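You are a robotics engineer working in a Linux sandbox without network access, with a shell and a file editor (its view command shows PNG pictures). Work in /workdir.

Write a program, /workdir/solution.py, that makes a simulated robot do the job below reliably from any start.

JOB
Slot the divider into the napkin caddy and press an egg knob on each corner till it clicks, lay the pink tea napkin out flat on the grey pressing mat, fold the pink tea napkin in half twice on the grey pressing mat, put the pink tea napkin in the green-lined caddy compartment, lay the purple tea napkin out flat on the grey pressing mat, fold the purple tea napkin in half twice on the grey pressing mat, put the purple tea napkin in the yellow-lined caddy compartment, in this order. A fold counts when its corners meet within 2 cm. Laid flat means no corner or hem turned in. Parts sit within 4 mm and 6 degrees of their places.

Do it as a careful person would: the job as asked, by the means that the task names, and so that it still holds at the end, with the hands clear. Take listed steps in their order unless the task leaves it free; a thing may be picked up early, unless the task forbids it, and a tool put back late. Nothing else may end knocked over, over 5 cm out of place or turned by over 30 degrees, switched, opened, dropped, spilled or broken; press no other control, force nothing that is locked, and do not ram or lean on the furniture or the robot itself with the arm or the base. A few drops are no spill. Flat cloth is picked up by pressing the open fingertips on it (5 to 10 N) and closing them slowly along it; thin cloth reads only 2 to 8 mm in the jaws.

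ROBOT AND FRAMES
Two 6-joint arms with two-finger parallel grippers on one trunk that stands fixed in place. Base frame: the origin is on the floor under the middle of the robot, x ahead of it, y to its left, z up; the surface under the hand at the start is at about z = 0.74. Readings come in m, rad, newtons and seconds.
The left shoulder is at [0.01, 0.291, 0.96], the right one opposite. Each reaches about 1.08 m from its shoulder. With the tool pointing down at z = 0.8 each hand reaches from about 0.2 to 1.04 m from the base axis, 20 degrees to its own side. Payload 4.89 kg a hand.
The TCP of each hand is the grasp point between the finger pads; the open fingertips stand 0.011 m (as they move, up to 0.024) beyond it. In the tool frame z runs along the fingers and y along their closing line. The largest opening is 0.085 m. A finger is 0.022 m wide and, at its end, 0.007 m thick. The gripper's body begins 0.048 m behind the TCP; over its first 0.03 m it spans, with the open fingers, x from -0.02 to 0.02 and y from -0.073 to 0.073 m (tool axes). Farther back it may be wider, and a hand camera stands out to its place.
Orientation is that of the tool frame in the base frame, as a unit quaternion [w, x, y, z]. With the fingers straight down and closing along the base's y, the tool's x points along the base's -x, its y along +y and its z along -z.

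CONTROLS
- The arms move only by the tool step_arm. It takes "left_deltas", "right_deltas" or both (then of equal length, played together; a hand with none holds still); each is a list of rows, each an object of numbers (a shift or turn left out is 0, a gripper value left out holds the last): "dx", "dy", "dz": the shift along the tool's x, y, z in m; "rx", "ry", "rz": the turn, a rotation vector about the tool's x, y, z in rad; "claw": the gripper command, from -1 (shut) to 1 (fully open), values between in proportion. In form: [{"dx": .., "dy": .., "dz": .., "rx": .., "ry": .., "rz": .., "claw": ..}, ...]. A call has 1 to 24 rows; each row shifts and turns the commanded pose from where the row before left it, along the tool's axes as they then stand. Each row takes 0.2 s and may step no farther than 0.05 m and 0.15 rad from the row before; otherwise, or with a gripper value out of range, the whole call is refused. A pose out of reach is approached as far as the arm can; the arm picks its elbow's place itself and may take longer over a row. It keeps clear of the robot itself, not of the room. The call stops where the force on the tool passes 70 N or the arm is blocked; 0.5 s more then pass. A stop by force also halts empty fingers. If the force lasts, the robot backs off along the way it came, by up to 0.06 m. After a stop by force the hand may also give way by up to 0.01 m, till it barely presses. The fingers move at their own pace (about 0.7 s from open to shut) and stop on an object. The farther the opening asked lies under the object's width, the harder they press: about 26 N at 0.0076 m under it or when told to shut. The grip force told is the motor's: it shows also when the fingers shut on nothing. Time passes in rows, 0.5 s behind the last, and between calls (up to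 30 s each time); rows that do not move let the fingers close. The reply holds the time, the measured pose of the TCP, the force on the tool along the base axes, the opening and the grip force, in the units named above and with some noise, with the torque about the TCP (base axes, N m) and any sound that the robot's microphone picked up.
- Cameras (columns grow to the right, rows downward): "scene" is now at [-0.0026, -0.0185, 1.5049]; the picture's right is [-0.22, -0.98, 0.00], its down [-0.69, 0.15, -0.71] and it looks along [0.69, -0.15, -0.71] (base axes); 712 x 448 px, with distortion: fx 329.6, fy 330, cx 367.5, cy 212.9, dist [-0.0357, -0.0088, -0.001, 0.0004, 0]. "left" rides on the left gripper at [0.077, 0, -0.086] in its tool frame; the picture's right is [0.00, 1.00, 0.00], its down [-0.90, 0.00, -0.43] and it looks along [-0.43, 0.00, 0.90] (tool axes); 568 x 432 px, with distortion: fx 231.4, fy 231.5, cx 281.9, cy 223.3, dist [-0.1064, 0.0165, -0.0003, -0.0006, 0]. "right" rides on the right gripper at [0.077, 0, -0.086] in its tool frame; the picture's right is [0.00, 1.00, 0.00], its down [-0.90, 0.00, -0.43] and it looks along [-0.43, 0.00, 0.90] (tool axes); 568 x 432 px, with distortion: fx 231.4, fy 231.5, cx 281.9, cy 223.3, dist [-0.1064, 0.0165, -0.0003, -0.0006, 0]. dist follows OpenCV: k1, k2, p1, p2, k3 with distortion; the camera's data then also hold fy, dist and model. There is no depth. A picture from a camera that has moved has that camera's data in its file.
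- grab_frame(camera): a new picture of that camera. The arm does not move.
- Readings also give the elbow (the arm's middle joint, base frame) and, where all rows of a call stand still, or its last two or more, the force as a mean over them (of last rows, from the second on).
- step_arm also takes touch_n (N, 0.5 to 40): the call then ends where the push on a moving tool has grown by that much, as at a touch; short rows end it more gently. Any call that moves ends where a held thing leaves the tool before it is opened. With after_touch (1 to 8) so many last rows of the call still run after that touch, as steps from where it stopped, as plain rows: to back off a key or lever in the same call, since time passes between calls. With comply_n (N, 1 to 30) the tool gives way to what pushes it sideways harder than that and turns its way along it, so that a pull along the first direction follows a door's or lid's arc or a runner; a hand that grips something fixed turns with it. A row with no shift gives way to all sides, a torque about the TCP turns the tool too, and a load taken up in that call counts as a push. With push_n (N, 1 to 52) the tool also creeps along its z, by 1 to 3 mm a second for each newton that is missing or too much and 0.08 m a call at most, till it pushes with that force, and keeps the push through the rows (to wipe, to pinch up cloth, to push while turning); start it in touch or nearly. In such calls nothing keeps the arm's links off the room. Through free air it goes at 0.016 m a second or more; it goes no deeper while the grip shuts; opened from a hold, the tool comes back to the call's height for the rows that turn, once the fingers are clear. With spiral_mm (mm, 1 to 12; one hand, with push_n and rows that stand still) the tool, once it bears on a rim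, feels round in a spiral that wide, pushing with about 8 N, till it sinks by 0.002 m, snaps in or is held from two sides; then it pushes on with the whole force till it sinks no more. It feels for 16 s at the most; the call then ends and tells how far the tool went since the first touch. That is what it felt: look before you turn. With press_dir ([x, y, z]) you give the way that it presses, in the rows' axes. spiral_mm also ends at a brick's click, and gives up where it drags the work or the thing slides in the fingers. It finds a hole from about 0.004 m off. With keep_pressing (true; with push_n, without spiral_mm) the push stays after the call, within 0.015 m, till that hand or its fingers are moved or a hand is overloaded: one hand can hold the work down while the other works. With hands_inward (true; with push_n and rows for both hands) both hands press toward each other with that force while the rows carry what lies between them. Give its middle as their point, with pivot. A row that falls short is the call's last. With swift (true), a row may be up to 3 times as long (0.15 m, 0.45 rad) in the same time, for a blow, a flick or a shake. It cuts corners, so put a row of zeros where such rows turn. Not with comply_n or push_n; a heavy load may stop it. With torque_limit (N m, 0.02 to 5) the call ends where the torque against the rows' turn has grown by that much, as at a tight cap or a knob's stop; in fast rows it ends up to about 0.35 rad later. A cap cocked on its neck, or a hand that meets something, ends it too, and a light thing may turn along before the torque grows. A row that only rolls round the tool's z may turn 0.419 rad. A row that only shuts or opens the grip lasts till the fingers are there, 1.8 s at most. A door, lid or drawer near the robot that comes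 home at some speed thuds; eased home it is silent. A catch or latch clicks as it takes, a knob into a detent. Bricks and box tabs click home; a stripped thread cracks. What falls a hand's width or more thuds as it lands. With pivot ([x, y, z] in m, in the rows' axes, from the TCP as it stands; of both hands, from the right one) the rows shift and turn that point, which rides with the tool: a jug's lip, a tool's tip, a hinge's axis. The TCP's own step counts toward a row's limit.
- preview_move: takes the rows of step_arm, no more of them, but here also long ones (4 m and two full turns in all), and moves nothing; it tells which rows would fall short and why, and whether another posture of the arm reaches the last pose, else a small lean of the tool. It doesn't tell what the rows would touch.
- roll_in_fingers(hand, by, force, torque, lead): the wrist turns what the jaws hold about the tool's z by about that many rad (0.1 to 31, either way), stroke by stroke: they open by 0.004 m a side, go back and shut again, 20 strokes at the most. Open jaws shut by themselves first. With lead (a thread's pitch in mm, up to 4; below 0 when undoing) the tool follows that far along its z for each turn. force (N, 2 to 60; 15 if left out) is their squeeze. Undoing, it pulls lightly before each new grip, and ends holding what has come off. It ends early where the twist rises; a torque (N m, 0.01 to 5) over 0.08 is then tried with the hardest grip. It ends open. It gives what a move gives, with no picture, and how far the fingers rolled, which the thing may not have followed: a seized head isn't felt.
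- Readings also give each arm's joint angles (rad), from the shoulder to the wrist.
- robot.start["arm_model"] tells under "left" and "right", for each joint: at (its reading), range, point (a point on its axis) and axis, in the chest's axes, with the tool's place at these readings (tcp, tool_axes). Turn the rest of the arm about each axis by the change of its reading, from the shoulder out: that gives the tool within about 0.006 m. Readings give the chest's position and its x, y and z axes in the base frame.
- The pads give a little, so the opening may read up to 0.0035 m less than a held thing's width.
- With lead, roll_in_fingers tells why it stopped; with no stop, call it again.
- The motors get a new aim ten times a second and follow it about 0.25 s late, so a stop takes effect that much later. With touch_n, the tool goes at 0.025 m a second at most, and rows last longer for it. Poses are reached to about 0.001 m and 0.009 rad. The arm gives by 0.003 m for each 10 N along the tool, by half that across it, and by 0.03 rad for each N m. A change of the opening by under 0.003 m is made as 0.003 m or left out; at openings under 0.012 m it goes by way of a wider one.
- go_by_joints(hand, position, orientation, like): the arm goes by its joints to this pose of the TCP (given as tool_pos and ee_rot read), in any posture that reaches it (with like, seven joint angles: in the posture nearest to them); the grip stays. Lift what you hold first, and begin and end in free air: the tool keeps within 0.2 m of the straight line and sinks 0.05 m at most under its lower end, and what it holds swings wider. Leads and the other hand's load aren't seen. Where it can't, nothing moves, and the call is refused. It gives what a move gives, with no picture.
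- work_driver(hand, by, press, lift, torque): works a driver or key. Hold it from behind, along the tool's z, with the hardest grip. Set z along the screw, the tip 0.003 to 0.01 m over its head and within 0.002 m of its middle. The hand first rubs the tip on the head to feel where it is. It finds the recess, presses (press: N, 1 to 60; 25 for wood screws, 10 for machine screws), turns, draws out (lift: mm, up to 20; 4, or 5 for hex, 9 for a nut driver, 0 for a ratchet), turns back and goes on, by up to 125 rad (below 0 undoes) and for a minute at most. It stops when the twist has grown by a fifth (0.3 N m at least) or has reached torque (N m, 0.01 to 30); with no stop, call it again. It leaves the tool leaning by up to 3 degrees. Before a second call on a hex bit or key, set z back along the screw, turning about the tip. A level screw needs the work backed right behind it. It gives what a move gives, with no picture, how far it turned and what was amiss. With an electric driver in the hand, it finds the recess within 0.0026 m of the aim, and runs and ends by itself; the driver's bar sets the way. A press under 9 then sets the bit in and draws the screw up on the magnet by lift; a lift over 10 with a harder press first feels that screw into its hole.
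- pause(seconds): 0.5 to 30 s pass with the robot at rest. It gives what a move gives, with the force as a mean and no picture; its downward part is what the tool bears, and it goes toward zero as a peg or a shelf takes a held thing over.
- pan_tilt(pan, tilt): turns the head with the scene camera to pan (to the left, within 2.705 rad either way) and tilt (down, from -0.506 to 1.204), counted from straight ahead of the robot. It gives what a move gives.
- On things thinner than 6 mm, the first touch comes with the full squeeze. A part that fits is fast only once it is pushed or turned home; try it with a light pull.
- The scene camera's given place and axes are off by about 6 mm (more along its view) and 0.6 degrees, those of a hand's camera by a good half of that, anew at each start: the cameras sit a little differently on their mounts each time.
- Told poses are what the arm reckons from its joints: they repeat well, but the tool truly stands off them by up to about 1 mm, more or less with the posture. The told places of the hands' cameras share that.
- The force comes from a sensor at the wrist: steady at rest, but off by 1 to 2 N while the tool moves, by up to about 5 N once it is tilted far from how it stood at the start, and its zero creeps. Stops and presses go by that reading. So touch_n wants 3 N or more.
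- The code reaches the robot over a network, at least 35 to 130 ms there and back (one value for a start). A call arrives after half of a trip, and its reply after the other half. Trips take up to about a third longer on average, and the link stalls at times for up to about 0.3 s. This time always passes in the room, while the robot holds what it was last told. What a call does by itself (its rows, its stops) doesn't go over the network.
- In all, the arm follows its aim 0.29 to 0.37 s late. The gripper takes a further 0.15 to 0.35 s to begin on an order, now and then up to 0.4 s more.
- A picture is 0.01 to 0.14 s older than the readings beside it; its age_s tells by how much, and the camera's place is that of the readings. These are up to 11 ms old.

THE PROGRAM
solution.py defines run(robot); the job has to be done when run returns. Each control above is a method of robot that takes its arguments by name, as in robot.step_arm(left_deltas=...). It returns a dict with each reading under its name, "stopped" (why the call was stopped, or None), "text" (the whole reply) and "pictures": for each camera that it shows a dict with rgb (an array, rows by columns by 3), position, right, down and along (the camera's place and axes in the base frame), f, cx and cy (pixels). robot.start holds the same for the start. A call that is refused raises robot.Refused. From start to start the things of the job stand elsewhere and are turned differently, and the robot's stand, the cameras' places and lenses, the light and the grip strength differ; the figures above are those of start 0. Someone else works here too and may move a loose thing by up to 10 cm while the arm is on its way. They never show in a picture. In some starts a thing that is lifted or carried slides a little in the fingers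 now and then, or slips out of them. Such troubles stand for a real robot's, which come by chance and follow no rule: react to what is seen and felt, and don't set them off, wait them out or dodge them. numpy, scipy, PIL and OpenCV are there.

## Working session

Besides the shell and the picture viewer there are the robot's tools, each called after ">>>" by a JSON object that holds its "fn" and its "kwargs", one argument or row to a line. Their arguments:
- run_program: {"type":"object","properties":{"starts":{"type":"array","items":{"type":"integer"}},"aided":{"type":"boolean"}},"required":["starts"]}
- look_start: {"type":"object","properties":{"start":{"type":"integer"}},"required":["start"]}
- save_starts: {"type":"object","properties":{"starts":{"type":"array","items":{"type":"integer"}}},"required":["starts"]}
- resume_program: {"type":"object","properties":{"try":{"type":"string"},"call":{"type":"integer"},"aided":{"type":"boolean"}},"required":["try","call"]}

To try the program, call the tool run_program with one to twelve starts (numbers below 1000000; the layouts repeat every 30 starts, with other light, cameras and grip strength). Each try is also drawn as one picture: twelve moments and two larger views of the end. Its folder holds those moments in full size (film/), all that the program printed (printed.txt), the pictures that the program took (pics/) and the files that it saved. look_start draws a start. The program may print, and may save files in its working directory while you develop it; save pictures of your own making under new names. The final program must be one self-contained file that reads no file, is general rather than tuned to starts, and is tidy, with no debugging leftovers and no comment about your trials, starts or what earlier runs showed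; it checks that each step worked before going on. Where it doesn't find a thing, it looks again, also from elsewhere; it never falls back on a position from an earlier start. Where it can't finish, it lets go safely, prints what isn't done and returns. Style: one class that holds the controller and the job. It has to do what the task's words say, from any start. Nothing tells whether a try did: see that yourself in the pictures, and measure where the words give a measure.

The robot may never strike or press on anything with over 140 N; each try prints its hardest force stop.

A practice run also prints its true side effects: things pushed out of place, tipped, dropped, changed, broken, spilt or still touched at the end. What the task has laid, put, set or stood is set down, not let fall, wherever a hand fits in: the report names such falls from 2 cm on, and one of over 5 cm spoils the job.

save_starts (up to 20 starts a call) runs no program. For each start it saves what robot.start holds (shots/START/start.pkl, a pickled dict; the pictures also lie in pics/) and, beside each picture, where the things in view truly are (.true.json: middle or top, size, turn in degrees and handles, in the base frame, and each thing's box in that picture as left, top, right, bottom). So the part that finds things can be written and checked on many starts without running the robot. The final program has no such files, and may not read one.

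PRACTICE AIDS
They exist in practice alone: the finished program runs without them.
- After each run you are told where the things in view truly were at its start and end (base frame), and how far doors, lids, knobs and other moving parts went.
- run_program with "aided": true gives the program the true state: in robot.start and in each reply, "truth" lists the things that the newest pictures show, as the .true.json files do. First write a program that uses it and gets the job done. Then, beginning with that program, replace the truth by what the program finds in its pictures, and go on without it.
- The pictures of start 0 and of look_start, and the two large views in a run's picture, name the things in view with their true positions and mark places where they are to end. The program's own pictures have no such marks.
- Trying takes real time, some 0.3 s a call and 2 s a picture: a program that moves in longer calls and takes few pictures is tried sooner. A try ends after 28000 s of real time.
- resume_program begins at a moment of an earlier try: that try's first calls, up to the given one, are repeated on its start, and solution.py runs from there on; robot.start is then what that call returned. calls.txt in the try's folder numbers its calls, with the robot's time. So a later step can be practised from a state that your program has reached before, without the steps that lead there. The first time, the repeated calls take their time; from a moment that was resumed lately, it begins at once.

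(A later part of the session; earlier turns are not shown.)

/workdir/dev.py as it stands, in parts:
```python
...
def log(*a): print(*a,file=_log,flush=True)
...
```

>>> {"fn": "run_program", "kwargs": {
  "starts": [66,67,69,70,71,72,74,75,76,77,79,81],
  "aided": true
}}

```text
start 66: the program ran to its end; ended at 886 s after 420 calls; force stops 0; side effects: none; picture: runs/054_start66/film.png
truly, at the start (base frame, m): napkin caddy middle [0.738, -0.451, 0.76], turned -95.0 degrees; caddy divider middle [0.655, -0.061, 0.771], turned -98.0 degrees; egg knob middle [0.785, -0.189, 0.76], turned -108.0 degrees; egg knob middle [0.81, -0.274, 0.76], turned 8.0 degrees; egg knob middle [0.546, -0.036, 0.76], turned -54.0 degrees; egg knob middle [0.571, 0.047, 0.76], turned -80.0 degrees; tea napkin middle [0.541, 0.216, 0.755], its own corners [[0.571, 0.307, 0.741], [0.558, 0.206, 0.741], [0.518, 0.111, 0.741], [0.513, 0.166, 0.756]], 18% lying open; grey pressing mat top [0.653, -0.108, 0.745], turned -90.0 degrees; green-lined caddy compartment top [0.642, -0.442, 0.748], turned -95.0 degrees; tea napkin middle [0.856, 0.221, 0.756], its own corners [[0.744, 0.223, 0.748], [0.827, 0.2, 0.741], [0.962, 0.173, 0.741], [0.848, 0.267, 0.741]], 21% lying open
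truly, at the end (base frame, m): napkin caddy middle [0.738, -0.451, 0.76], turned -95.0 degrees; caddy divider middle [0.739, -0.452, 0.778], turned -95.0 degrees; egg knob middle [0.925, -0.553, 0.788], turned -125.0 degrees; egg knob middle [0.941, -0.386, 0.788], turned -3.0 degrees; egg knob middle [0.535, -0.516, 0.788], turned -99.0 degrees; egg knob middle [0.551, -0.349, 0.788], turned -116.0 degrees; tea napkin middle [0.634, -0.45, 0.754], its own corners [[0.563, -0.383, 0.753], [0.561, -0.4, 0.749], [0.557, -0.392, 0.762], [0.557, -0.398, 0.748]], 24% lying open; grey pressing mat top [0.653, -0.108, 0.745], turned -90.0 degrees; green-lined caddy compartment top [0.643, -0.442, 0.748], turned -95.0 degrees; tea napkin middle [0.838, -0.464, 0.752], its own corners [[0.775, -0.396, 0.762], [0.787, -0.382, 0.75], [0.772, -0.387, 0.758], [0.768, -0.397, 0.749]], 27% lying open; yellow-lined caddy compartment top [0.834, -0.46, 0.748], turned -95.0 degrees
The caddy is assembled and both napkins lie folded in their compartments.

start 67: the program ran to its end; ended at 1443 s after 611 calls; force stops 0; side effects: none; picture: runs/054_start67/film.png
truly, at the start (base frame, m): napkin caddy middle [0.704, -0.407, 0.76], turned 103.0 degrees; caddy divider middle [0.697, -0.124, 0.771], turned -79.0 degrees; egg knob middle [0.781, -0.016, 0.76], turned -84.0 degrees; egg knob middle [0.523, 0.014, 0.76], turned 85.0 degrees; egg knob middle [0.519, -0.042, 0.76], turned 164.0 degrees; egg knob middle [0.612, -0.158, 0.76], turned -159.0 degrees; tea napkin middle [0.534, 0.286, 0.762], its own corners [[0.551, 0.381, 0.741], [0.557, 0.276, 0.74], [0.502, 0.181, 0.741], [0.556, 0.292, 0.795]], 18% lying open; grey pressing mat top [0.653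, -0.058, 0.745], turned -90.0 degrees; green-lined caddy compartment top [0.798, -0.385, 0.748], turned 103.0 degrees; tea napkin middle [0.823, 0.264, 0.755], its own corners [[0.704, 0.305, 0.751], [0.734, 0.247, 0.747], [0.946, 0.23, 0.741], [0.855, 0.38, 0.744]], 30% lying open; yellow-lined caddy compartment top [0.611, -0.429, 0.748], turned 103.0 degrees
truly, at the end (base frame, m): napkin caddy middle [0.705, -0.407, 0.76], turned 103.0 degrees; caddy divider middle [0.706, -0.407, 0.778], turned -77.0 degrees; egg knob middle [0.533, -0.533, 0.788], turned -136.0 degrees; egg knob middle [0.915, -0.444, 0.788], turned 44.0 degrees; egg knob middle [0.876, -0.28, 0.788], turned 145.0 degrees; egg knob middle [0.495, -0.369, 0.788], turned 168.0 degrees; tea napkin middle [0.803, -0.39, 0.754], its own corners [[0.708, -0.345, 0.749], [0.711, -0.343, 0.754], [0.719, -0.339, 0.759], [0.744, -0.339, 0.758]], 25% lying open; grey pressing mat top [0.653, -0.058, 0.745], turned -90.0 degrees; green-lined caddy compartment top [0.798, -0.385, 0.748], turned 103.0 degrees; tea napkin middle [0.577, -0.057, 0.747], its own corners [[0.515, 0.095, 0.752], [0.508, -0.2, 0.755], [0.515, -0.208, 0.746], [0.506, 0.078, 0.763]], 51% lying open; yellow-lined caddy compartment top [0.611, -0.428, 0.748], turned 103.0 degrees
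Stopped: time. Not done: flattening, folding and stowing the purple napkin.

start 69: the program ran to its end; ended at 879 s after 408 calls; force stops 0; side effects: none; picture: runs/054_start69/film.png
truly, at the start (base frame, m): napkin caddy middle [0.807, -0.439, 0.76], turned -99.0 degrees; caddy divider middle [0.735, -0.119, 0.771], turned -93.0 degrees; egg knob middle [0.673, -0.179, 0.76], turned 107.0 degrees; egg knob middle [0.7, 0.029, 0.76], turned 88.0 degrees; egg knob middle [0.683, -0.104, 0.76], turned -111.0 degrees; egg knob middle [0.634, -0.015, 0.76], turned -67.0 degrees; tea napkin middle [0.579, 0.293, 0.761], its own corners [[0.597, 0.385, 0.741], [0.608, 0.277, 0.741], [0.543, 0.183, 0.741], [0.603, 0.313, 0.776]], 19% lying open; grey pressing mat top [0.703, -0.058, 0.745], turned -90.0 degrees; green-lined caddy compartment top [0.712, -0.424, 0.748], turned -99.0 degrees; tea napkin middle [0.834, 0.286, 0.759], its own corners [[0.726, 0.297, 0.751], [0.801, 0.267, 0.741], [0.936, 0.248, 0.741], [0.833, 0.348, 0.761]], 19% lying open; yellow-lined caddy compartment top [0.902, -0.454, 0.748], turned -99.0 degrees
truly, at the end (base frame, m): napkin caddy middle [0.807, -0.438, 0.76], turned -99.0 degrees; caddy divider middle [0.807, -0.438, 0.778], turned -99.0 degrees; egg knob middle [0.626, -0.325, 0.788], turned 104.0 degrees; egg knob middle [1.014, -0.385, 0.788], turned 63.0 degrees; egg knob middle [0.988, -0.551, 0.788], turned -144.0 degrees; egg knob middle [0.6, -0.491, 0.788], turned -114.0 degrees; tea napkin middle [0.726, -0.394, 0.761], its own corners [[0.741, -0.285, 0.741], [0.666, -0.353, 0.764], [0.695, -0.333, 0.753], [0.755, -0.288, 0.751]], 27% lying open; grey pressing mat top [0.703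, -0.058, 0.745], turned -90.0 degrees; green-lined caddy compartment top [0.712, -0.424, 0.748], turned -99.0 degrees; tea napkin middle [0.903, -0.461, 0.752], its own corners [[0.833, -0.385, 0.751], [0.84, -0.394, 0.759], [0.837, -0.393, 0.749], [0.839, -0.384, 0.752]], 26% lying open; yellow-lined caddy compartment top [0.902, -0.453, 0.748], turned -99.0 degrees
The caddy is assembled and both napkins lie folded in their compartments.

start 70: the program ran to its end; ended at 1490 s after 675 calls; force stops 0; side effects: none; picture: runs/054_start70/film.png
truly, at the start (base frame, m): napkin caddy middle [0.766, -0.389, 0.76], turned -99.0 degrees; caddy divider middle [0.708, -0.016, 0.771], turned -77.0 degrees; egg knob middle [0.616, -0.124, 0.76], turned -127.0 degrees; egg knob middle [0.609, -0.034, 0.76], turned 87.0 degrees; egg knob middle [0.688, -0.191, 0.76], turned 167.0 degrees; egg knob middle [0.562, -0.085, 0.76], turned -37.0 degrees; tea napkin middle [0.598, 0.302, 0.763], its own corners [[0.606, 0.415, 0.741], [0.622, 0.293, 0.741], [0.59, 0.198, 0.742], [0.603, 0.27, 0.785]], 18% lying open; grey pressing mat top [0.703, -0.058, 0.745], turned -90.0 degrees; green-lined caddy compartment top [0.671, -0.373, 0.748], turned -99.0 degrees; tea napkin middle [0.859, 0.255, 0.755], its own corners [[0.729, 0.303, 0.753], [0.827, 0.25, 0.741], [0.938, 0.275, 0.741], [0.927, 0.357, 0.741]], 31% lying open; yellow-lined caddy compartment top [0.861, -0.405, 0.748], turned -99.0 degrees
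truly, at the end (base frame, m): napkin caddy middle [0.766, -0.389, 0.76], turned -99.0 degrees; caddy divider middle [0.767, -0.387, 0.778], turned -99.0 degrees; egg knob middle [0.946, -0.503, 0.788], turned -155.0 degrees; egg knob middle [0.586, -0.274, 0.788], turned 69.0 degrees; egg knob middle [0.973, -0.338, 0.788], turned 149.0 degrees; egg knob middle [0.559, -0.439, 0.788], turned -83.0 degrees; tea napkin middle [0.668, -0.372, 0.752], its own corners [[0.612, -0.287, 0.752], [0.627, -0.282, 0.754], [0.597, -0.31, 0.749], [0.62, -0.289, 0.75]], 27% lying open; grey pressing mat top [0.703, -0.058, 0.745], turned -90.0 degrees; green-lined caddy compartment top [0.671, -0.373, 0.748], turned -99.0 degrees; tea napkin middle [0.623, -0.059, 0.748], its own corners [[0.553, -0.208, 0.748], [0.561, -0.202, 0.752], [0.558, 0.088, 0.746], [0.549, 0.075, 0.751]], 49% lying open; yellow-lined caddy compartment top [0.861, -0.404, 0.748], turned -99.0 degrees
Stopped: time. Not done: flattening, folding and stowing the purple napkin.

start 71: the program ran to its end; ended at 1407 s after 612 calls; force stops 0; side effects: none; picture: runs/054_start71/film.png
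truly, at the start (base frame, m): napkin caddy middle [0.665, -0.361, 0.76], turned -95.0 degrees; caddy divider middle [0.65, 0.036, 0.771], turned -86.0 degrees; egg knob middle [0.514, -0.034, 0.76], turned -151.0 degrees; egg knob middle [0.57, -0.08, 0.76], turned 134.0 degrees; egg knob middle [0.606, -0.007, 0.76], turned -26.0 degrees; egg knob middle [0.701, -0.14, 0.76], turned -57.0 degrees; tea napkin middle [0.506, 0.327, 0.757], its own corners [[0.542, 0.425, 0.741], [0.526, 0.315, 0.741], [0.496, 0.209, 0.741], [0.467, 0.281, 0.753]], 19% lying open; grey pressing mat top [0.603, -0.008, 0.745], turned -90.0 degrees; green-lined caddy compartment top [0.57, -0.352, 0.748], turned -95.0 degrees; tea napkin middle [0.778, 0.372, 0.755], its own corners [[0.652, 0.384, 0.747], [0.749, 0.355, 0.741], [0.877, 0.328, 0.741], [0.794, 0.495, 0.741]], 30% lying open; yellow-lined caddy compartment top [0.761, -0.37, 0.748], turned -95.0 degrees
truly, at the end (base frame, m): napkin caddy middle [0.665, -0.361, 0.76], turned -95.0 degrees; caddy divider middle [0.666, -0.361, 0.778], turned -95.0 degrees; egg knob middle [0.462, -0.426, 0.788], turned 160.0 degrees; egg knob middle [0.478, -0.259, 0.788], turned 113.0 degrees; egg knob middle [0.853, -0.463, 0.788], turned -49.0 degrees; egg knob middle [0.869, -0.296, 0.788], turned -72.0 degrees; tea napkin middle [0.577, -0.356, 0.753], its own corners [[0.503, -0.284, 0.749], [0.521, -0.278, 0.749], [0.526, -0.279, 0.767], [0.537, -0.282, 0.758]], 25% lying open; grey pressing mat top [0.603, -0.008, 0.745], turned -90.0 degrees; green-lined caddy compartment top [0.57, -0.352, 0.748], turned -95.0 degrees; tea napkin middle [0.76, -0.378, 0.755], its own corners [[0.694, -0.302, 0.754], [0.688, -0.31, 0.749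], [0.69, -0.305, 0.751], [0.712, -0.31, 0.756]], 26% lying open; yellow-lined caddy compartment top [0.761, -0.37, 0.748], turned -95.0 degrees
The caddy is assembled and both napkins lie folded in their compartments.

start 72: the program ran to its end; ended at 1575 s after 657 calls; force stops 0; side effects: none; picture: runs/054_start72/film.png
truly, at the start (base frame, m): napkin caddy middle [0.677, -0.351, 0.76], turned -66.0 degrees; caddy divider middle [0.628, 0.062, 0.771], turned -98.0 degrees; egg knob middle [0.535, -0.059, 0.76], turned -11.0 degrees; egg knob middle [0.712, -0.028, 0.76], turned 97.0 degrees; egg knob middle [0.575, 0.184, 0.76], turned -86.0 degrees; egg knob middle [0.778, -0.054, 0.76], turned -180.0 degrees; tea napkin middle [0.584, 0.358, 0.755], its own corners [[0.627, 0.445, 0.741], [0.591, 0.33, 0.741], [0.555, 0.258, 0.741], [0.601, 0.325, 0.762]], 17% lying open; grey pressing mat top [0.653, 0.042, 0.745], turned -90.0 degrees; green-lined caddy compartment top [0.589, -0.39, 0.748], turned -66.0 degrees; tea napkin middle [0.801, 0.339, 0.755], its own corners [[0.684, 0.361, 0.751], [0.767, 0.317, 0.741], [0.911, 0.267, 0.741], [0.771, 0.381, 0.762]], 22% lying open; yellow-lined caddy compartment top [0.765, -0.313, 0.748], turned -66.0 degrees
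truly, at the end (base frame, m): napkin caddy middle [0.677, -0.351, 0.76], turned -66.0 degrees; caddy divider middle [0.677, -0.35, 0.778], turned -66.0 degrees; egg knob middle [0.531, -0.506, 0.788], turned -62.0 degrees; egg knob middle [0.89, -0.349, 0.788], turned 66.0 degrees; egg knob middle [0.463, -0.352, 0.788], turned -136.0 degrees; egg knob middle [0.823, -0.195, 0.788], turned 169.0 degrees; tea napkin middle [0.594, -0.388, 0.753], its own corners [[0.499, -0.353, 0.751], [0.508, -0.345, 0.749], [0.51, -0.364, 0.762], [0.505, -0.353, 0.768]], 25% lying open; grey pressing mat top [0.653, 0.042, 0.745], turned -90.0 degrees; green-lined caddy compartment top [0.589, -0.389, 0.748], turned -66.0 degrees; tea napkin middle [0.767, -0.317, 0.752], its own corners [[0.679, -0.272, 0.749], [0.674, -0.271, 0.755], [0.672, -0.298, 0.755], [0.681, -0.273, 0.749]], 26% lying open; yellow-lined caddy compartment top [0.765, -0.312, 0.748], turned -66.0 degrees
Stopped: time. Not done: flattening, folding and stowing the purple napkin.

start 74: the program ran to its end; ended at 1238 s after 536 calls; force stops 0; side effects: none; picture: runs/054_start74/film.png
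truly, at the start (base frame, m): napkin caddy middle [0.79, -0.358, 0.76], turned -108.0 degrees; caddy divider middle [0.773, 0.065, 0.771], turned -79.0 degrees; egg knob middle [0.697, 0.144, 0.76], turned 118.0 degrees; egg knob middle [0.825, -0.083, 0.76], turned -52.0 degrees; egg knob middle [0.737, -0.078, 0.76], turned -7.0 degrees; egg knob middle [0.665, 0.027, 0.76], turned 174.0 degrees; tea napkin middle [0.575, 0.347, 0.757], its own corners [[0.637, 0.433, 0.742], [0.587, 0.342, 0.741], [0.522, 0.235, 0.741], [0.621, 0.36, 0.775]], 20% lying open; grey pressing mat top [0.703, 0.042, 0.745], turned -90.0 degrees; green-lined caddy compartment top [0.699, -0.328, 0.748], turned -108.0 degrees; tea napkin middle [0.856, 0.369, 0.755], its own corners [[0.732, 0.429, 0.741], [0.799, 0.357, 0.741], [0.957, 0.348, 0.741], [0.94, 0.469, 0.741]], 32% lying open; yellow-lined caddy compartment top [0.882, -0.387, 0.748], turned -108.0 degrees
truly, at the end (base frame, m): napkin caddy middle [0.791, -0.358, 0.76], turned -108.0 degrees; caddy divider middle [0.791, -0.357, 0.778], turned -108.0 degrees; egg knob middle [0.63, -0.218, 0.788], turned 72.0 degrees; egg knob middle [1.003, -0.338, 0.788], turned -76.0 degrees; egg knob middle [0.952, -0.498, 0.788], turned -38.0 degrees; egg knob middle [0.579, -0.378, 0.788], turned 134.0 degrees; tea napkin middle [0.7, -0.337, 0.752], its own corners [[0.66, -0.244, 0.758], [0.662, -0.256, 0.756], [0.657, -0.247, 0.749], [0.654, -0.257, 0.76]], 25% lying open; grey pressing mat top [0.703, 0.042, 0.745], turned -90.0 degrees; green-lined caddy compartment top [0.7, -0.329, 0.748], turned -108.0 degrees; tea napkin middle [0.879, -0.39, 0.754], its own corners [[0.818, -0.311, 0.749], [0.83, -0.308, 0.75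], [0.822, -0.318, 0.756], [0.854, -0.317, 0.749]], 25% lying open; yellow-lined caddy compartment top [0.883, -0.387, 0.748], turned -108.0 degrees
The caddy is assembled and both napkins lie folded in their compartments.

start 75: the program ran to its end; ended at 1299 s after 583 calls; force stops 0; side effects: none; picture: runs/054_start75/film.png
truly, at the start (base frame, m): napkin caddy middle [0.693, -0.431, 0.76], turned -85.0 degrees; caddy divider middle [0.716, -0.179, 0.771], turned -102.0 degrees; egg knob middle [0.598, -0.033, 0.76], turned -33.0 degrees; egg knob middle [0.647, -0.214, 0.76], turned 126.0 degrees; egg knob middle [0.604, -0.127, 0.76], turned -101.0 degrees; egg knob middle [0.517, -0.112, 0.76], turned -138.0 degrees; tea napkin middle [0.587, 0.207, 0.76], its own corners [[0.65, 0.304, 0.741], [0.605, 0.185, 0.744], [0.518, 0.115, 0.741], [0.474, 0.257, 0.741]], 28% lying open; grey pressing mat top [0.653, -0.108, 0.745], turned -90.0 degrees; green-lined caddy compartment top [0.597, -0.44, 0.748], turned -85.0 degrees; tea napkin middle [0.831, 0.259, 0.756], its own corners [[0.706, 0.247, 0.752], [0.771, 0.223, 0.743], [0.927, 0.185, 0.747], [0.869, 0.374, 0.741]], 29% lying open; yellow-lined caddy compartment top [0.788, -0.423, 0.748], turned -85.0 degrees
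truly, at the end (base frame, m): napkin caddy middle [0.694, -0.431, 0.76], turned -85.0 degrees; caddy divider middle [0.694, -0.431, 0.778], turned -85.0 degrees; egg knob middle [0.491, -0.365, 0.788], turned -84.0 degrees; egg knob middle [0.881, -0.33, 0.788], turned 116.0 degrees; egg knob middle [0.896, -0.498, 0.788], turned -126.0 degrees; egg knob middle [0.506, -0.532, 0.788], turned 172.0 degrees; tea napkin middle [0.605, -0.447, 0.754], its own corners [[0.537, -0.373, 0.753], [0.535, -0.381, 0.756], [0.531, -0.39, 0.753], [0.553, -0.377, 0.749]], 25% lying open; grey pressing mat top [0.653, -0.108, 0.745], turned -90.0 degrees; green-lined caddy compartment top [0.598, -0.44, 0.748], turned -85.0 degrees; tea napkin middle [0.79, -0.422, 0.753], its own corners [[0.708, -0.369, 0.749], [0.707, -0.366, 0.762], [0.715, -0.353, 0.758], [0.733, -0.363, 0.758]], 27% lying open; yellow-lined caddy compartment top [0.789, -0.423, 0.748], turned -85.0 degrees
The caddy is assembled and both napkins lie folded in their compartments.

start 76: the program ran to its end; ended at 1162 s after 521 calls; force stops 1, the hardest at 70 N; side effects: none; picture: runs/054_start76/film.png
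truly, at the start (base frame, m): napkin caddy middle [0.635, -0.536, 0.76], turned 82.0 degrees; caddy divider middle [0.702, -0.185, 0.771], turned -120.0 degrees; egg knob middle [0.529, -0.213, 0.76], turned -157.0 degrees; egg knob middle [0.578, -0.247, 0.76], turned -27.0 degrees; egg knob middle [0.576, -0.296, 0.76], turned 7.0 degrees; egg knob middle [0.529, -0.274, 0.76], turned -95.0 degrees; tea napkin middle [0.514, 0.17, 0.757], its own corners [[0.597, 0.246, 0.741], [0.528, 0.149, 0.741], [0.433, 0.096, 0.741], [0.413, 0.144, 0.754]], 21% lying open; grey pressing mat top [0.603, -0.158, 0.745], turned -90.0 degrees; green-lined caddy compartment top [0.73, -0.549, 0.748], turned 82.0 degrees; tea napkin middle [0.761, 0.164, 0.756], its own corners [[0.634, 0.153, 0.752], [0.719, 0.129, 0.741], [0.893, 0.156, 0.741], [0.766, 0.268, 0.765]], 28% lying open; yellow-lined caddy compartment top [0.54, -0.522, 0.748], turned 82.0 degrees
truly, at the end (base frame, m): napkin caddy middle [0.634, -0.536, 0.76], turned 82.0 degrees; caddy divider middle [0.634, -0.535, 0.778], turned -98.0 degrees; egg knob middle [0.816, -0.647, 0.788], turned 165.0 degrees; egg knob middle [0.428, -0.591, 0.788], turned -81.0 degrees; egg knob middle [0.452, -0.425, 0.788], turned -15.0 degrees; egg knob middle [0.84, -0.481, 0.788], turned -122.0 degrees; tea napkin middle [0.719, -0.556, 0.752], its own corners [[0.655, -0.481, 0.749], [0.657, -0.489, 0.757], [0.646, -0.485, 0.749], [0.662, -0.477, 0.756]], 26% lying open; grey pressing mat top [0.603, -0.158, 0.745], turned -90.0 degrees; green-lined caddy compartment top [0.729, -0.55, 0.748], turned 82.0 degrees; tea napkin middle [0.544, -0.526, 0.751], its own corners [[0.489, -0.44, 0.759], [0.489, -0.457, 0.758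], [0.488, -0.445, 0.749], [0.489, -0.441, 0.752]], 26% lying open; yellow-lined caddy compartment top [0.539, -0.522, 0.748], turned 82.0 degrees
The caddy is assembled and both napkins lie folded in their compartments.

start 77: the program ran to its end; ended at 952 s after 427 calls; force stops 0; side effects: none; picture: runs/054_start77/film.png
truly, at the start (base frame, m): napkin caddy middle [0.569, -0.325, 0.76], turned -94.0 degrees; caddy divider middle [0.645, -0.012, 0.771], turned -92.0 degrees; egg knob middle [0.469, 0.046, 0.76], turned 61.0 degrees; egg knob middle [0.491, -0.088, 0.76], turned -34.0 degrees; egg knob middle [0.686, -0.087, 0.76], turned -167.0 degrees; egg knob middle [0.603, -0.046, 0.76], turned 126.0 degrees; tea napkin middle [0.432, 0.314, 0.754], its own corners [[0.523, 0.384, 0.741], [0.508, 0.295, 0.741], [0.307, 0.254, 0.732], [0.397, 0.367, 0.741]], 27% lying open; grey pressing mat top [0.553, -0.008, 0.745], turned -90.0 degrees; green-lined caddy compartment top [0.473, -0.319, 0.748], turned -94.0 degrees; tea napkin middle [0.704, 0.364, 0.755], its own corners [[0.576, 0.395, 0.741], [0.668, 0.358, 0.74], [0.795, 0.286, 0.748], [0.76, 0.462, 0.741]], 30% lying open; yellow-lined caddy compartment top [0.664, -0.331, 0.748], turned -94.0 degrees
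truly, at the end (base frame, m): napkin caddy middle [0.57, -0.325, 0.76], turned -94.0 degrees; caddy divider middle [0.57, -0.327, 0.778], turned -94.0 degrees; egg knob middle [0.369, -0.396, 0.788], turned 6.0 degrees; egg knob middle [0.38, -0.229, 0.788], turned -53.0 degrees; egg knob middle [0.771, -0.254, 0.788], turned -179.0 degrees; egg knob middle [0.76, -0.422, 0.788], turned 97.0 degrees; tea napkin middle [0.472, -0.326, 0.752], its own corners [[0.406, -0.263, 0.76], [0.41, -0.25, 0.753], [0.4, -0.252, 0.753], [0.408, -0.255, 0.749]], 26% lying open; grey pressing mat top [0.553, -0.008, 0.745], turned -90.0 degrees; green-lined caddy compartment top [0.474, -0.319, 0.748], turned -94.0 degrees; tea napkin middle [0.679, -0.333, 0.754], its own corners [[0.631, -0.239, 0.773], [0.679, -0.253, 0.768], [0.61, -0.269, 0.755], [0.616, -0.258, 0.75]], 27% lying open; yellow-lined caddy compartment top [0.666, -0.331, 0.748], turned -94.0 degrees
The caddy is assembled and both napkins lie folded in their compartments.

start 79: the program ran to its end; ended at 993 s after 469 calls; force stops 0; side effects: none; picture: runs/054_start79/film.png
truly, at the start (base frame, m): napkin caddy middle [0.766, -0.378, 0.76], turned 92.0 degrees; caddy divider middle [0.731, -0.054, 0.771], turned -101.0 degrees; egg knob middle [0.577, -0.035, 0.76], turned 137.0 degrees; egg knob middle [0.568, 0.046, 0.76], turned -78.0 degrees; egg knob middle [0.672, -0.039, 0.76], turned 36.0 degrees; egg knob middle [0.605, -0.137, 0.76], turned -44.0 degrees; tea napkin middle [0.562, 0.328, 0.76], its own corners [[0.624, 0.426, 0.743], [0.572, 0.321, 0.74], [0.501, 0.224, 0.741], [0.555, 0.278, 0.754]], 18% lying open; grey pressing mat top [0.653, -0.008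, 0.745], turned -90.0 degrees; green-lined caddy compartment top [0.862, -0.375, 0.748], turned 92.0 degrees; tea napkin middle [0.807, 0.292, 0.754], its own corners [[0.691, 0.368, 0.748], [0.725, 0.292, 0.746], [0.912, 0.236, 0.743], [0.905, 0.337, 0.741]], 26% lying open; yellow-lined caddy compartment top [0.67, -0.381, 0.748], turned 92.0 degrees
truly, at the end (base frame, m): napkin caddy middle [0.766, -0.379, 0.76], turned 92.0 degrees; caddy divider middle [0.766, -0.379, 0.778], turned -88.0 degrees; egg knob middle [0.964, -0.457, 0.788], turned 97.0 degrees; egg knob middle [0.959, -0.289, 0.788], turned -101.0 degrees; egg knob middle [0.573, -0.469, 0.788], turned -15.0 degrees; egg knob middle [0.567, -0.301, 0.788], turned -73.0 degrees; tea napkin middle [0.862, -0.373, 0.755], its own corners [[0.814, -0.309, 0.749], [0.806, -0.307, 0.754], [0.781, -0.304, 0.75], [0.796, -0.3, 0.748]], 25% lying open; grey pressing mat top [0.653, -0.008, 0.745], turned -90.0 degrees; green-lined caddy compartment top [0.862, -0.376, 0.748], turned 92.0 degrees; tea napkin middle [0.671, -0.386, 0.753], its own corners [[0.602, -0.33, 0.757], [0.605, -0.319, 0.754], [0.588, -0.313, 0.753], [0.609, -0.311, 0.753]], 26% lying open; yellow-lined caddy compartment top [0.67, -0.382, 0.748], turned 92.0 degrees
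The caddy is assembled and both napkins lie folded in their compartments.

start 81: the program ran to its end; ended at 986 s after 450 calls; force stops 0; side effects: none; picture: runs/054_start81/film.png
truly, at the start (base frame, m): napkin caddy middle [0.641, -0.494, 0.76], turned -113.0 degrees; caddy divider middle [0.564, -0.097, 0.771], turned -91.0 degrees; egg knob middle [0.691, -0.07, 0.76], turned -47.0 degrees; egg knob middle [0.521, -0.163, 0.76], turned 148.0 degrees; egg knob middle [0.645, -0.197, 0.76], turned -23.0 degrees; egg knob middle [0.499, -0.236, 0.76], turned -70.0 degrees; tea napkin middle [0.521, 0.216, 0.759], its own corners [[0.55, 0.314, 0.741], [0.544, 0.197, 0.741], [0.51, 0.103, 0.741], [0.558, 0.243, 0.776]], 20% lying open; grey pressing mat top [0.603, -0.108, 0.745], turned -90.0 degrees; green-lined caddy compartment top [0.553, -0.456, 0.748], turned -113.0 degrees; tea napkin middle [0.768, 0.156, 0.755], its own corners [[0.664, 0.244, 0.75], [0.701, 0.169, 0.751], [0.849, 0.101, 0.741], [0.871, 0.214, 0.741]], 32% lying open; yellow-lined caddy compartment top [0.729, -0.533, 0.748], turned -113.0 degrees
truly, at the end (base frame, m): napkin caddy middle [0.642, -0.496, 0.76], turned -113.0 degrees; caddy divider middle [0.642, -0.495, 0.778], turned -113.0 degrees; egg knob middle [0.855, -0.496, 0.788], turned -84.0 degrees; egg knob middle [0.495, -0.341, 0.788], turned 133.0 degrees; egg knob middle [0.788, -0.65, 0.788], turned -61.0 degrees; egg knob middle [0.428, -0.495, 0.788], turned -107.0 degrees; tea napkin middle [0.554, -0.454, 0.753], its own corners [[0.535, -0.364, 0.752], [0.54, -0.383, 0.757], [0.518, -0.351, 0.753], [0.512, -0.358, 0.762]], 27% lying open; grey pressing mat top [0.603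, -0.108, 0.745], turned -90.0 degrees; green-lined caddy compartment top [0.553, -0.458, 0.748], turned -113.0 degrees; tea napkin middle [0.725, -0.546, 0.753], its own corners [[0.69, -0.457, 0.758], [0.687, -0.45, 0.749], [0.689, -0.453, 0.749], [0.686, -0.471, 0.76]], 26% lying open; yellow-lined caddy compartment top [0.73, -0.534, 0.748], turned -113.0 degrees
The caddy is assembled and both napkins lie folded in their compartments.
```

```bash
cd /workdir; cat > s3.py <<'E'
import glob,re,sys,numpy as np
def xy(l):
    m=re.search(r'(\[\[.*\]\])$',l.strip())
    if not m or 'PAIRS' in l or ' Z ' in l: return 'gross'
    C=np.array(eval(m.group(1)),float); return '%d/%d'%(np.linalg.norm(C[:,None,:2]-C[:,:2],axis=2).max(),np.linalg.norm(C[:,None]-C,axis=2).max())
for d in sorted(glob.glob('runs/%s_start*'%sys.argv[1])):
    s=''; pre=''
    for l in open(d+'/log.txt'):
        w=l.split()
        if not w or w[0]=='.': continue
        if w[0]=='SEE' and w[3]=='square': pre=l[l.find('PAIRS')+6:].strip().replace(' ','')
        if w[0]=='HEM': c,b,u=map(int,w[-3:]); s+='\n%s %s in%d up%d'%(d[-2:],pre,c-b,u-c)
        if w[0]=='BITE' and w[2]=='False' and w[1]!='flat': s+=' MISS '+w[1]
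        if w[0]=='SNAP':
            o=re.findall(r'\(([-\d.]+),',l)
            s+={'pinch':' #%s %s'%(w[1],'/'.join(o)),'regrip':' re'+o[0],'hang':' h'+o[0],'laid':' L'+xy(l),'plough':'\n        #%s %s P%s'%(w[1],o[0],xy(l)),'shang':' H%s(%s)'%(xy(l),o[0]),'slaid':' L'+xy(l)}[w[2]]
        if w[0]=='STEP' and w[1] in('fold_second','stow'): s+=' '+re.search(r'\{.*\}',l).group(0).replace("'",'').replace(' ','').replace('0.0','').replace('0.','.')
        if w[0]=='SEE' and w[3] in('fold2','stow'): s+=' =%s'%xy(l)
        if w[0]=='PAT': s+=' pat'
    print(s,end='')
E
python3 s3.py 054; echo; python3 s2.py runs/054_start* | sed -e 's/ bite.*//' | grep -v '^ *$' | tr '\n' '|'
```

```text
66 [[11,28,10],[12,14,1]] in6 up4 #17 2.9/3.2 h2.9 L31/31 {w:58,re:0,tilt:.2} =30/30 =30/30
        #23 2.9 P33/34 H42/42(2.9) L18/18 {step:012,w:5} =17/17
66 [[7,0,5],[11,4,5]] in5 up4 #40 2.9/1.9 re3.5 h3.5 L12/14 {w:44,re:1,tilt:.45} =12/13 =12/13
        #47 4.8 P13/14 H41/45(4.5) L24/24 {step:03,w:5} =24/24
67 [[-10,-12,2],[-7,-7,3]] in8 up4 #18 7.6/2.0 re7.6 h2.4 L118/118 {w:44,re:1,tilt:.45} =gross
67 [[10,-1,8],[11,-5,4]] in7 up4 #39 3.6/3.2 h3.6 L31/31 {w:58,re:0,tilt:.45} =30/30 pat =32/32
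        #46 2.4 P26/26 H49/53(2.4) L37/38 {step:03,w:4} =36/37
69 [[10,-5,4],[8,2,9]] in7 up4 #14 2.7/2.4 re2.7 h2.7 L13/14 {w:44,re:1,tilt:.2} =13/14 pat =15/15
        #22 1.7 P15/15 H101/101(1.7) L110/110 {step:03,w:4} =gross
69 [[12,-6,5],[-12,4,4]] in7 up4 #39 3.1/2.7 re4.1 h4.1 L24/24 {w:44,re:1,tilt:.45} =25/25 =25/25
        #46 2.4 P25/25 H35/37(2.4) L11/13 {step:03,w:4} =11/13
70 [[20,13,0],[11,-7,4]] in15 up4 #31 2.7/2.0 re2.0 h2.0 L213/213 {w:44,re:1,tilt:.45} =gross
70 [[-6,-3,0],[7,1,0]] in3 up3 #56 3.2/7.6 re2.7 h2.7 L51/51 {w:58,re:1,tilt:.45} =50/51 =50/51
        #63 2.4 P51/51 H29/39(2.4) L39/39 {step:03,w:5} =41/41
71 [[-7,8,6],[-9,-1,8]] in7 up4 #15 3.7/3.2 re3.7 h3.7 L8/16 {w:58,re:1,tilt:.45} =8/16 pat =9/14
        #23 2.8 P10/16 H44/44(2.8) L34/35 {step:012,w:4} =34/35
71 [[10,3,8],[-11,-1,1]] in8 up4 #43 8.5/2.3 h2.3 L98/98 {w:44,re:0,tilt:.2} =gross
71 [[-6,-2,3],[9,-4,5]] in3 up4 #64 3.2/2.8 h2.8 L25/26 {w:44,re:0,tilt:.45} =25/25 =25/25
        #70 2.3 P25/25 H33/38(2.3) L24/25 {step:012,w:5} =24/25
72 [[-11,-2,1],[-10,4,2]] in7 up4 #21 3.2/2.7 re2.7 h2.7 L12/15 {w:58,re:1,tilt:.45} =12/16 pat =12/16
        #29 2.7 P13/18 H27/35(2.7) L19/23 {step:03,w:5} =19/23
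72 [[8,-3,2],[6,0,4]] in3 up4 #50 8.0/2.1 h2.1 L209/210 {w:44,re:0,tilt:.2} =gross
72 [[11,-5,11],[-8,3,3]] in4 up4 #68 3.2/2.3 h3.2 L10/12 {w:58,re:0,tilt:.2} =10/12 pat =10/12
        #75 2.7 P13/16 H40/48(2.7) L28/28 {step:012,w:4}
74 [[6,-9,5],[5,-3,4]] in6 up4 #17 3.1/2.8 h3.1 L15/16 {w:44,re:0,tilt:.45} =15/16 =15/16
        #23 2.5 P16/17 H21/29(2.5) L15/16 {step:03,w:5} =14/15
74 [[13,1,4],[15,2,4]] in11 up4 #43 3.7/2.5 h3.7 L27/27 {w:58,re:0,tilt:.45} =27/27 =27/27
        #49 2.5 P28/28 H33/41(2.5) L36/36 {step:012,w:5} =36/36
75 [[7,-1,5],[-10,2,3]] in7 up4 #15 7.6/2.3 h1.9 L79/79 {w:44,re:0,tilt:.45} =79/79
75 [[-10,-8,4],[9,6,8]] in8 up4 #36 2.7/2.3 h2.7 L17/18 {w:58,re:0,tilt:.2} =17/18 =17/18
        #42 2.3 P18/18 H26/33(2.3) L25/25 {step:012,w:4} =25/25
75 [[12,-1,5],[10,-5,4]] in6 up4 #61 2.7/2.3 h2.7 L14/14 {w:58,re:0,tilt:.45} =14/15 =14/15
        #67 2.3 P15/15 H59/60(2.3) L26/27 {step:03,w:5} =26/27
76 [[7,-6,4],[-1,3,1]] in3 up3 #25 3.3/2.3 h3.3 L12/12 {w:58,re:0,tilt:.45} =11/11 =11/11
        #31 2.3 P11/12 H43/50(2.3) L19/20 {step:03,w:4} =17/19
76 [[-8,2,9],[11,-2,4]] in7 up4 #49 2.6/2.3 h2.6 L13/15 {w:44,re:0,tilt:.45} =13/15 pat =13/14
        #56 2.3 P14/15 H23/28(2.3) L17/17 {step:03,w:4} =17/17
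77 [[11,3,6],[8,5,6]] in6 up4 #15 2.8/2.8 h2.8 L18/21 {w:58,re:0,tilt:.2} =20/22 pat =20/21
        #22 2.8 P18/19 H45/47(2.8) L14/16 {step:03,w:4} =13/15
77 [[5,1,0],[-11,-3,3]] in8 up4 #40 3.2/2.8 h3.2 L18/20 {w:58,re:0,tilt:.45} =18/20 pat =19/20
        #47 2.1 P18/19 H66/68(2.1) L70/72 {step:012,w:4} =70/72
79 [[-9,0,7],[-4,4,9]] in13 up4 #15 3.3/2.4 h3.3 L42/42 {w:58,re:0,tilt:.45} =42/42 =42/42
        #21 8.4 P41/41 H31/33(2.4) L33/33 {step:03,w:5} =33/33
79 [[8,5,4],[8,2,1]] in7 up4 #40 3.3/2.4 re2.9 h2.9 L13/13 {w:58,re:1,tilt:.45} =13/13 =13/13
        #47 2.4 P15/15 H37/38(2.4) L22/22 {step:03,w:5} =22/22
81 [[7,-9,7],[8,-5,5]] in4 up3 #16 2.4/2.4 re2.9 h2.9 L19/22 {w:44,re:1,tilt:.45} =18/21 pat =16/18
        #24 2.9 P21/23 H51/59(2.9) L38/39 {step:03,w:5} =38/39
81 [[10,-5,0],[7,-5,6]] in4 up4 #47 2.9/1.9 h2.9 L15/20 {w:58,re:0,tilt:.45} =15/20 pat =12/17
        #54 2.4 P18/21 H40/50(2.4) L21/23 {step:03,w:5} =21/23
== runs/054_start66| ASSEMBLED 210/231| .17T .29H .69H .92H .96cccc .98 FLAT t=427/663|== runs/054_start67| ASSEMBLED 260/277| .17T .33H .54H .99c .99 FLAT t=406/588|== runs/054_start69| ASSEMBLED 237/242| .18T .44H .82H 1.00c 1.01 FLAT t=372/527|== runs/054_start70| ASSEMBLED 236/255| .18T .40H .91H .99c 1.00 FLAT t=379/540| .48P .84H 1.00c 1.01 FLAT t=577/875|== runs/054_start71| ASSEMBLED 238/253| .19T .45H .86H .98c .96cc .97 FLAT t=410/592|== runs/054_start72| ASSEMBLED 203/198| .16T .30H .58H .88H .98ccc .98cc .98cc .98H .99cc .99 FLAT t=577/827|== runs/054_start74| ASSEMBLED 238/258| .20T .44H .73H .96cccc .98cc .98c .98H 1.01 FLAT t=518/720|== runs/054_start75| ASSEMBLED 228/245| .28T .31H .58H .58H .97c .98 FLAT t=411/598|== runs/054_start76| ASSEMBLED 234/257| .22T .46H .94cccc .95cccc .95cccc .96H 1.00cc 1.00 FLAT t=616/860|== runs/054_start77|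 ASSEMBLED 179/189| .26T .35H .65H .66H .99c 1.00 FLAT t=350/554|== runs/054_start79| ASSEMBLED 262/260| .17T .35H .61H .99cc .98cc .98 FLAT t=455/595|== runs/054_start81| ASSEMBLED 193/201| .19T .48H .72H 1.00c 1.01 FLAT t=326/469|
```

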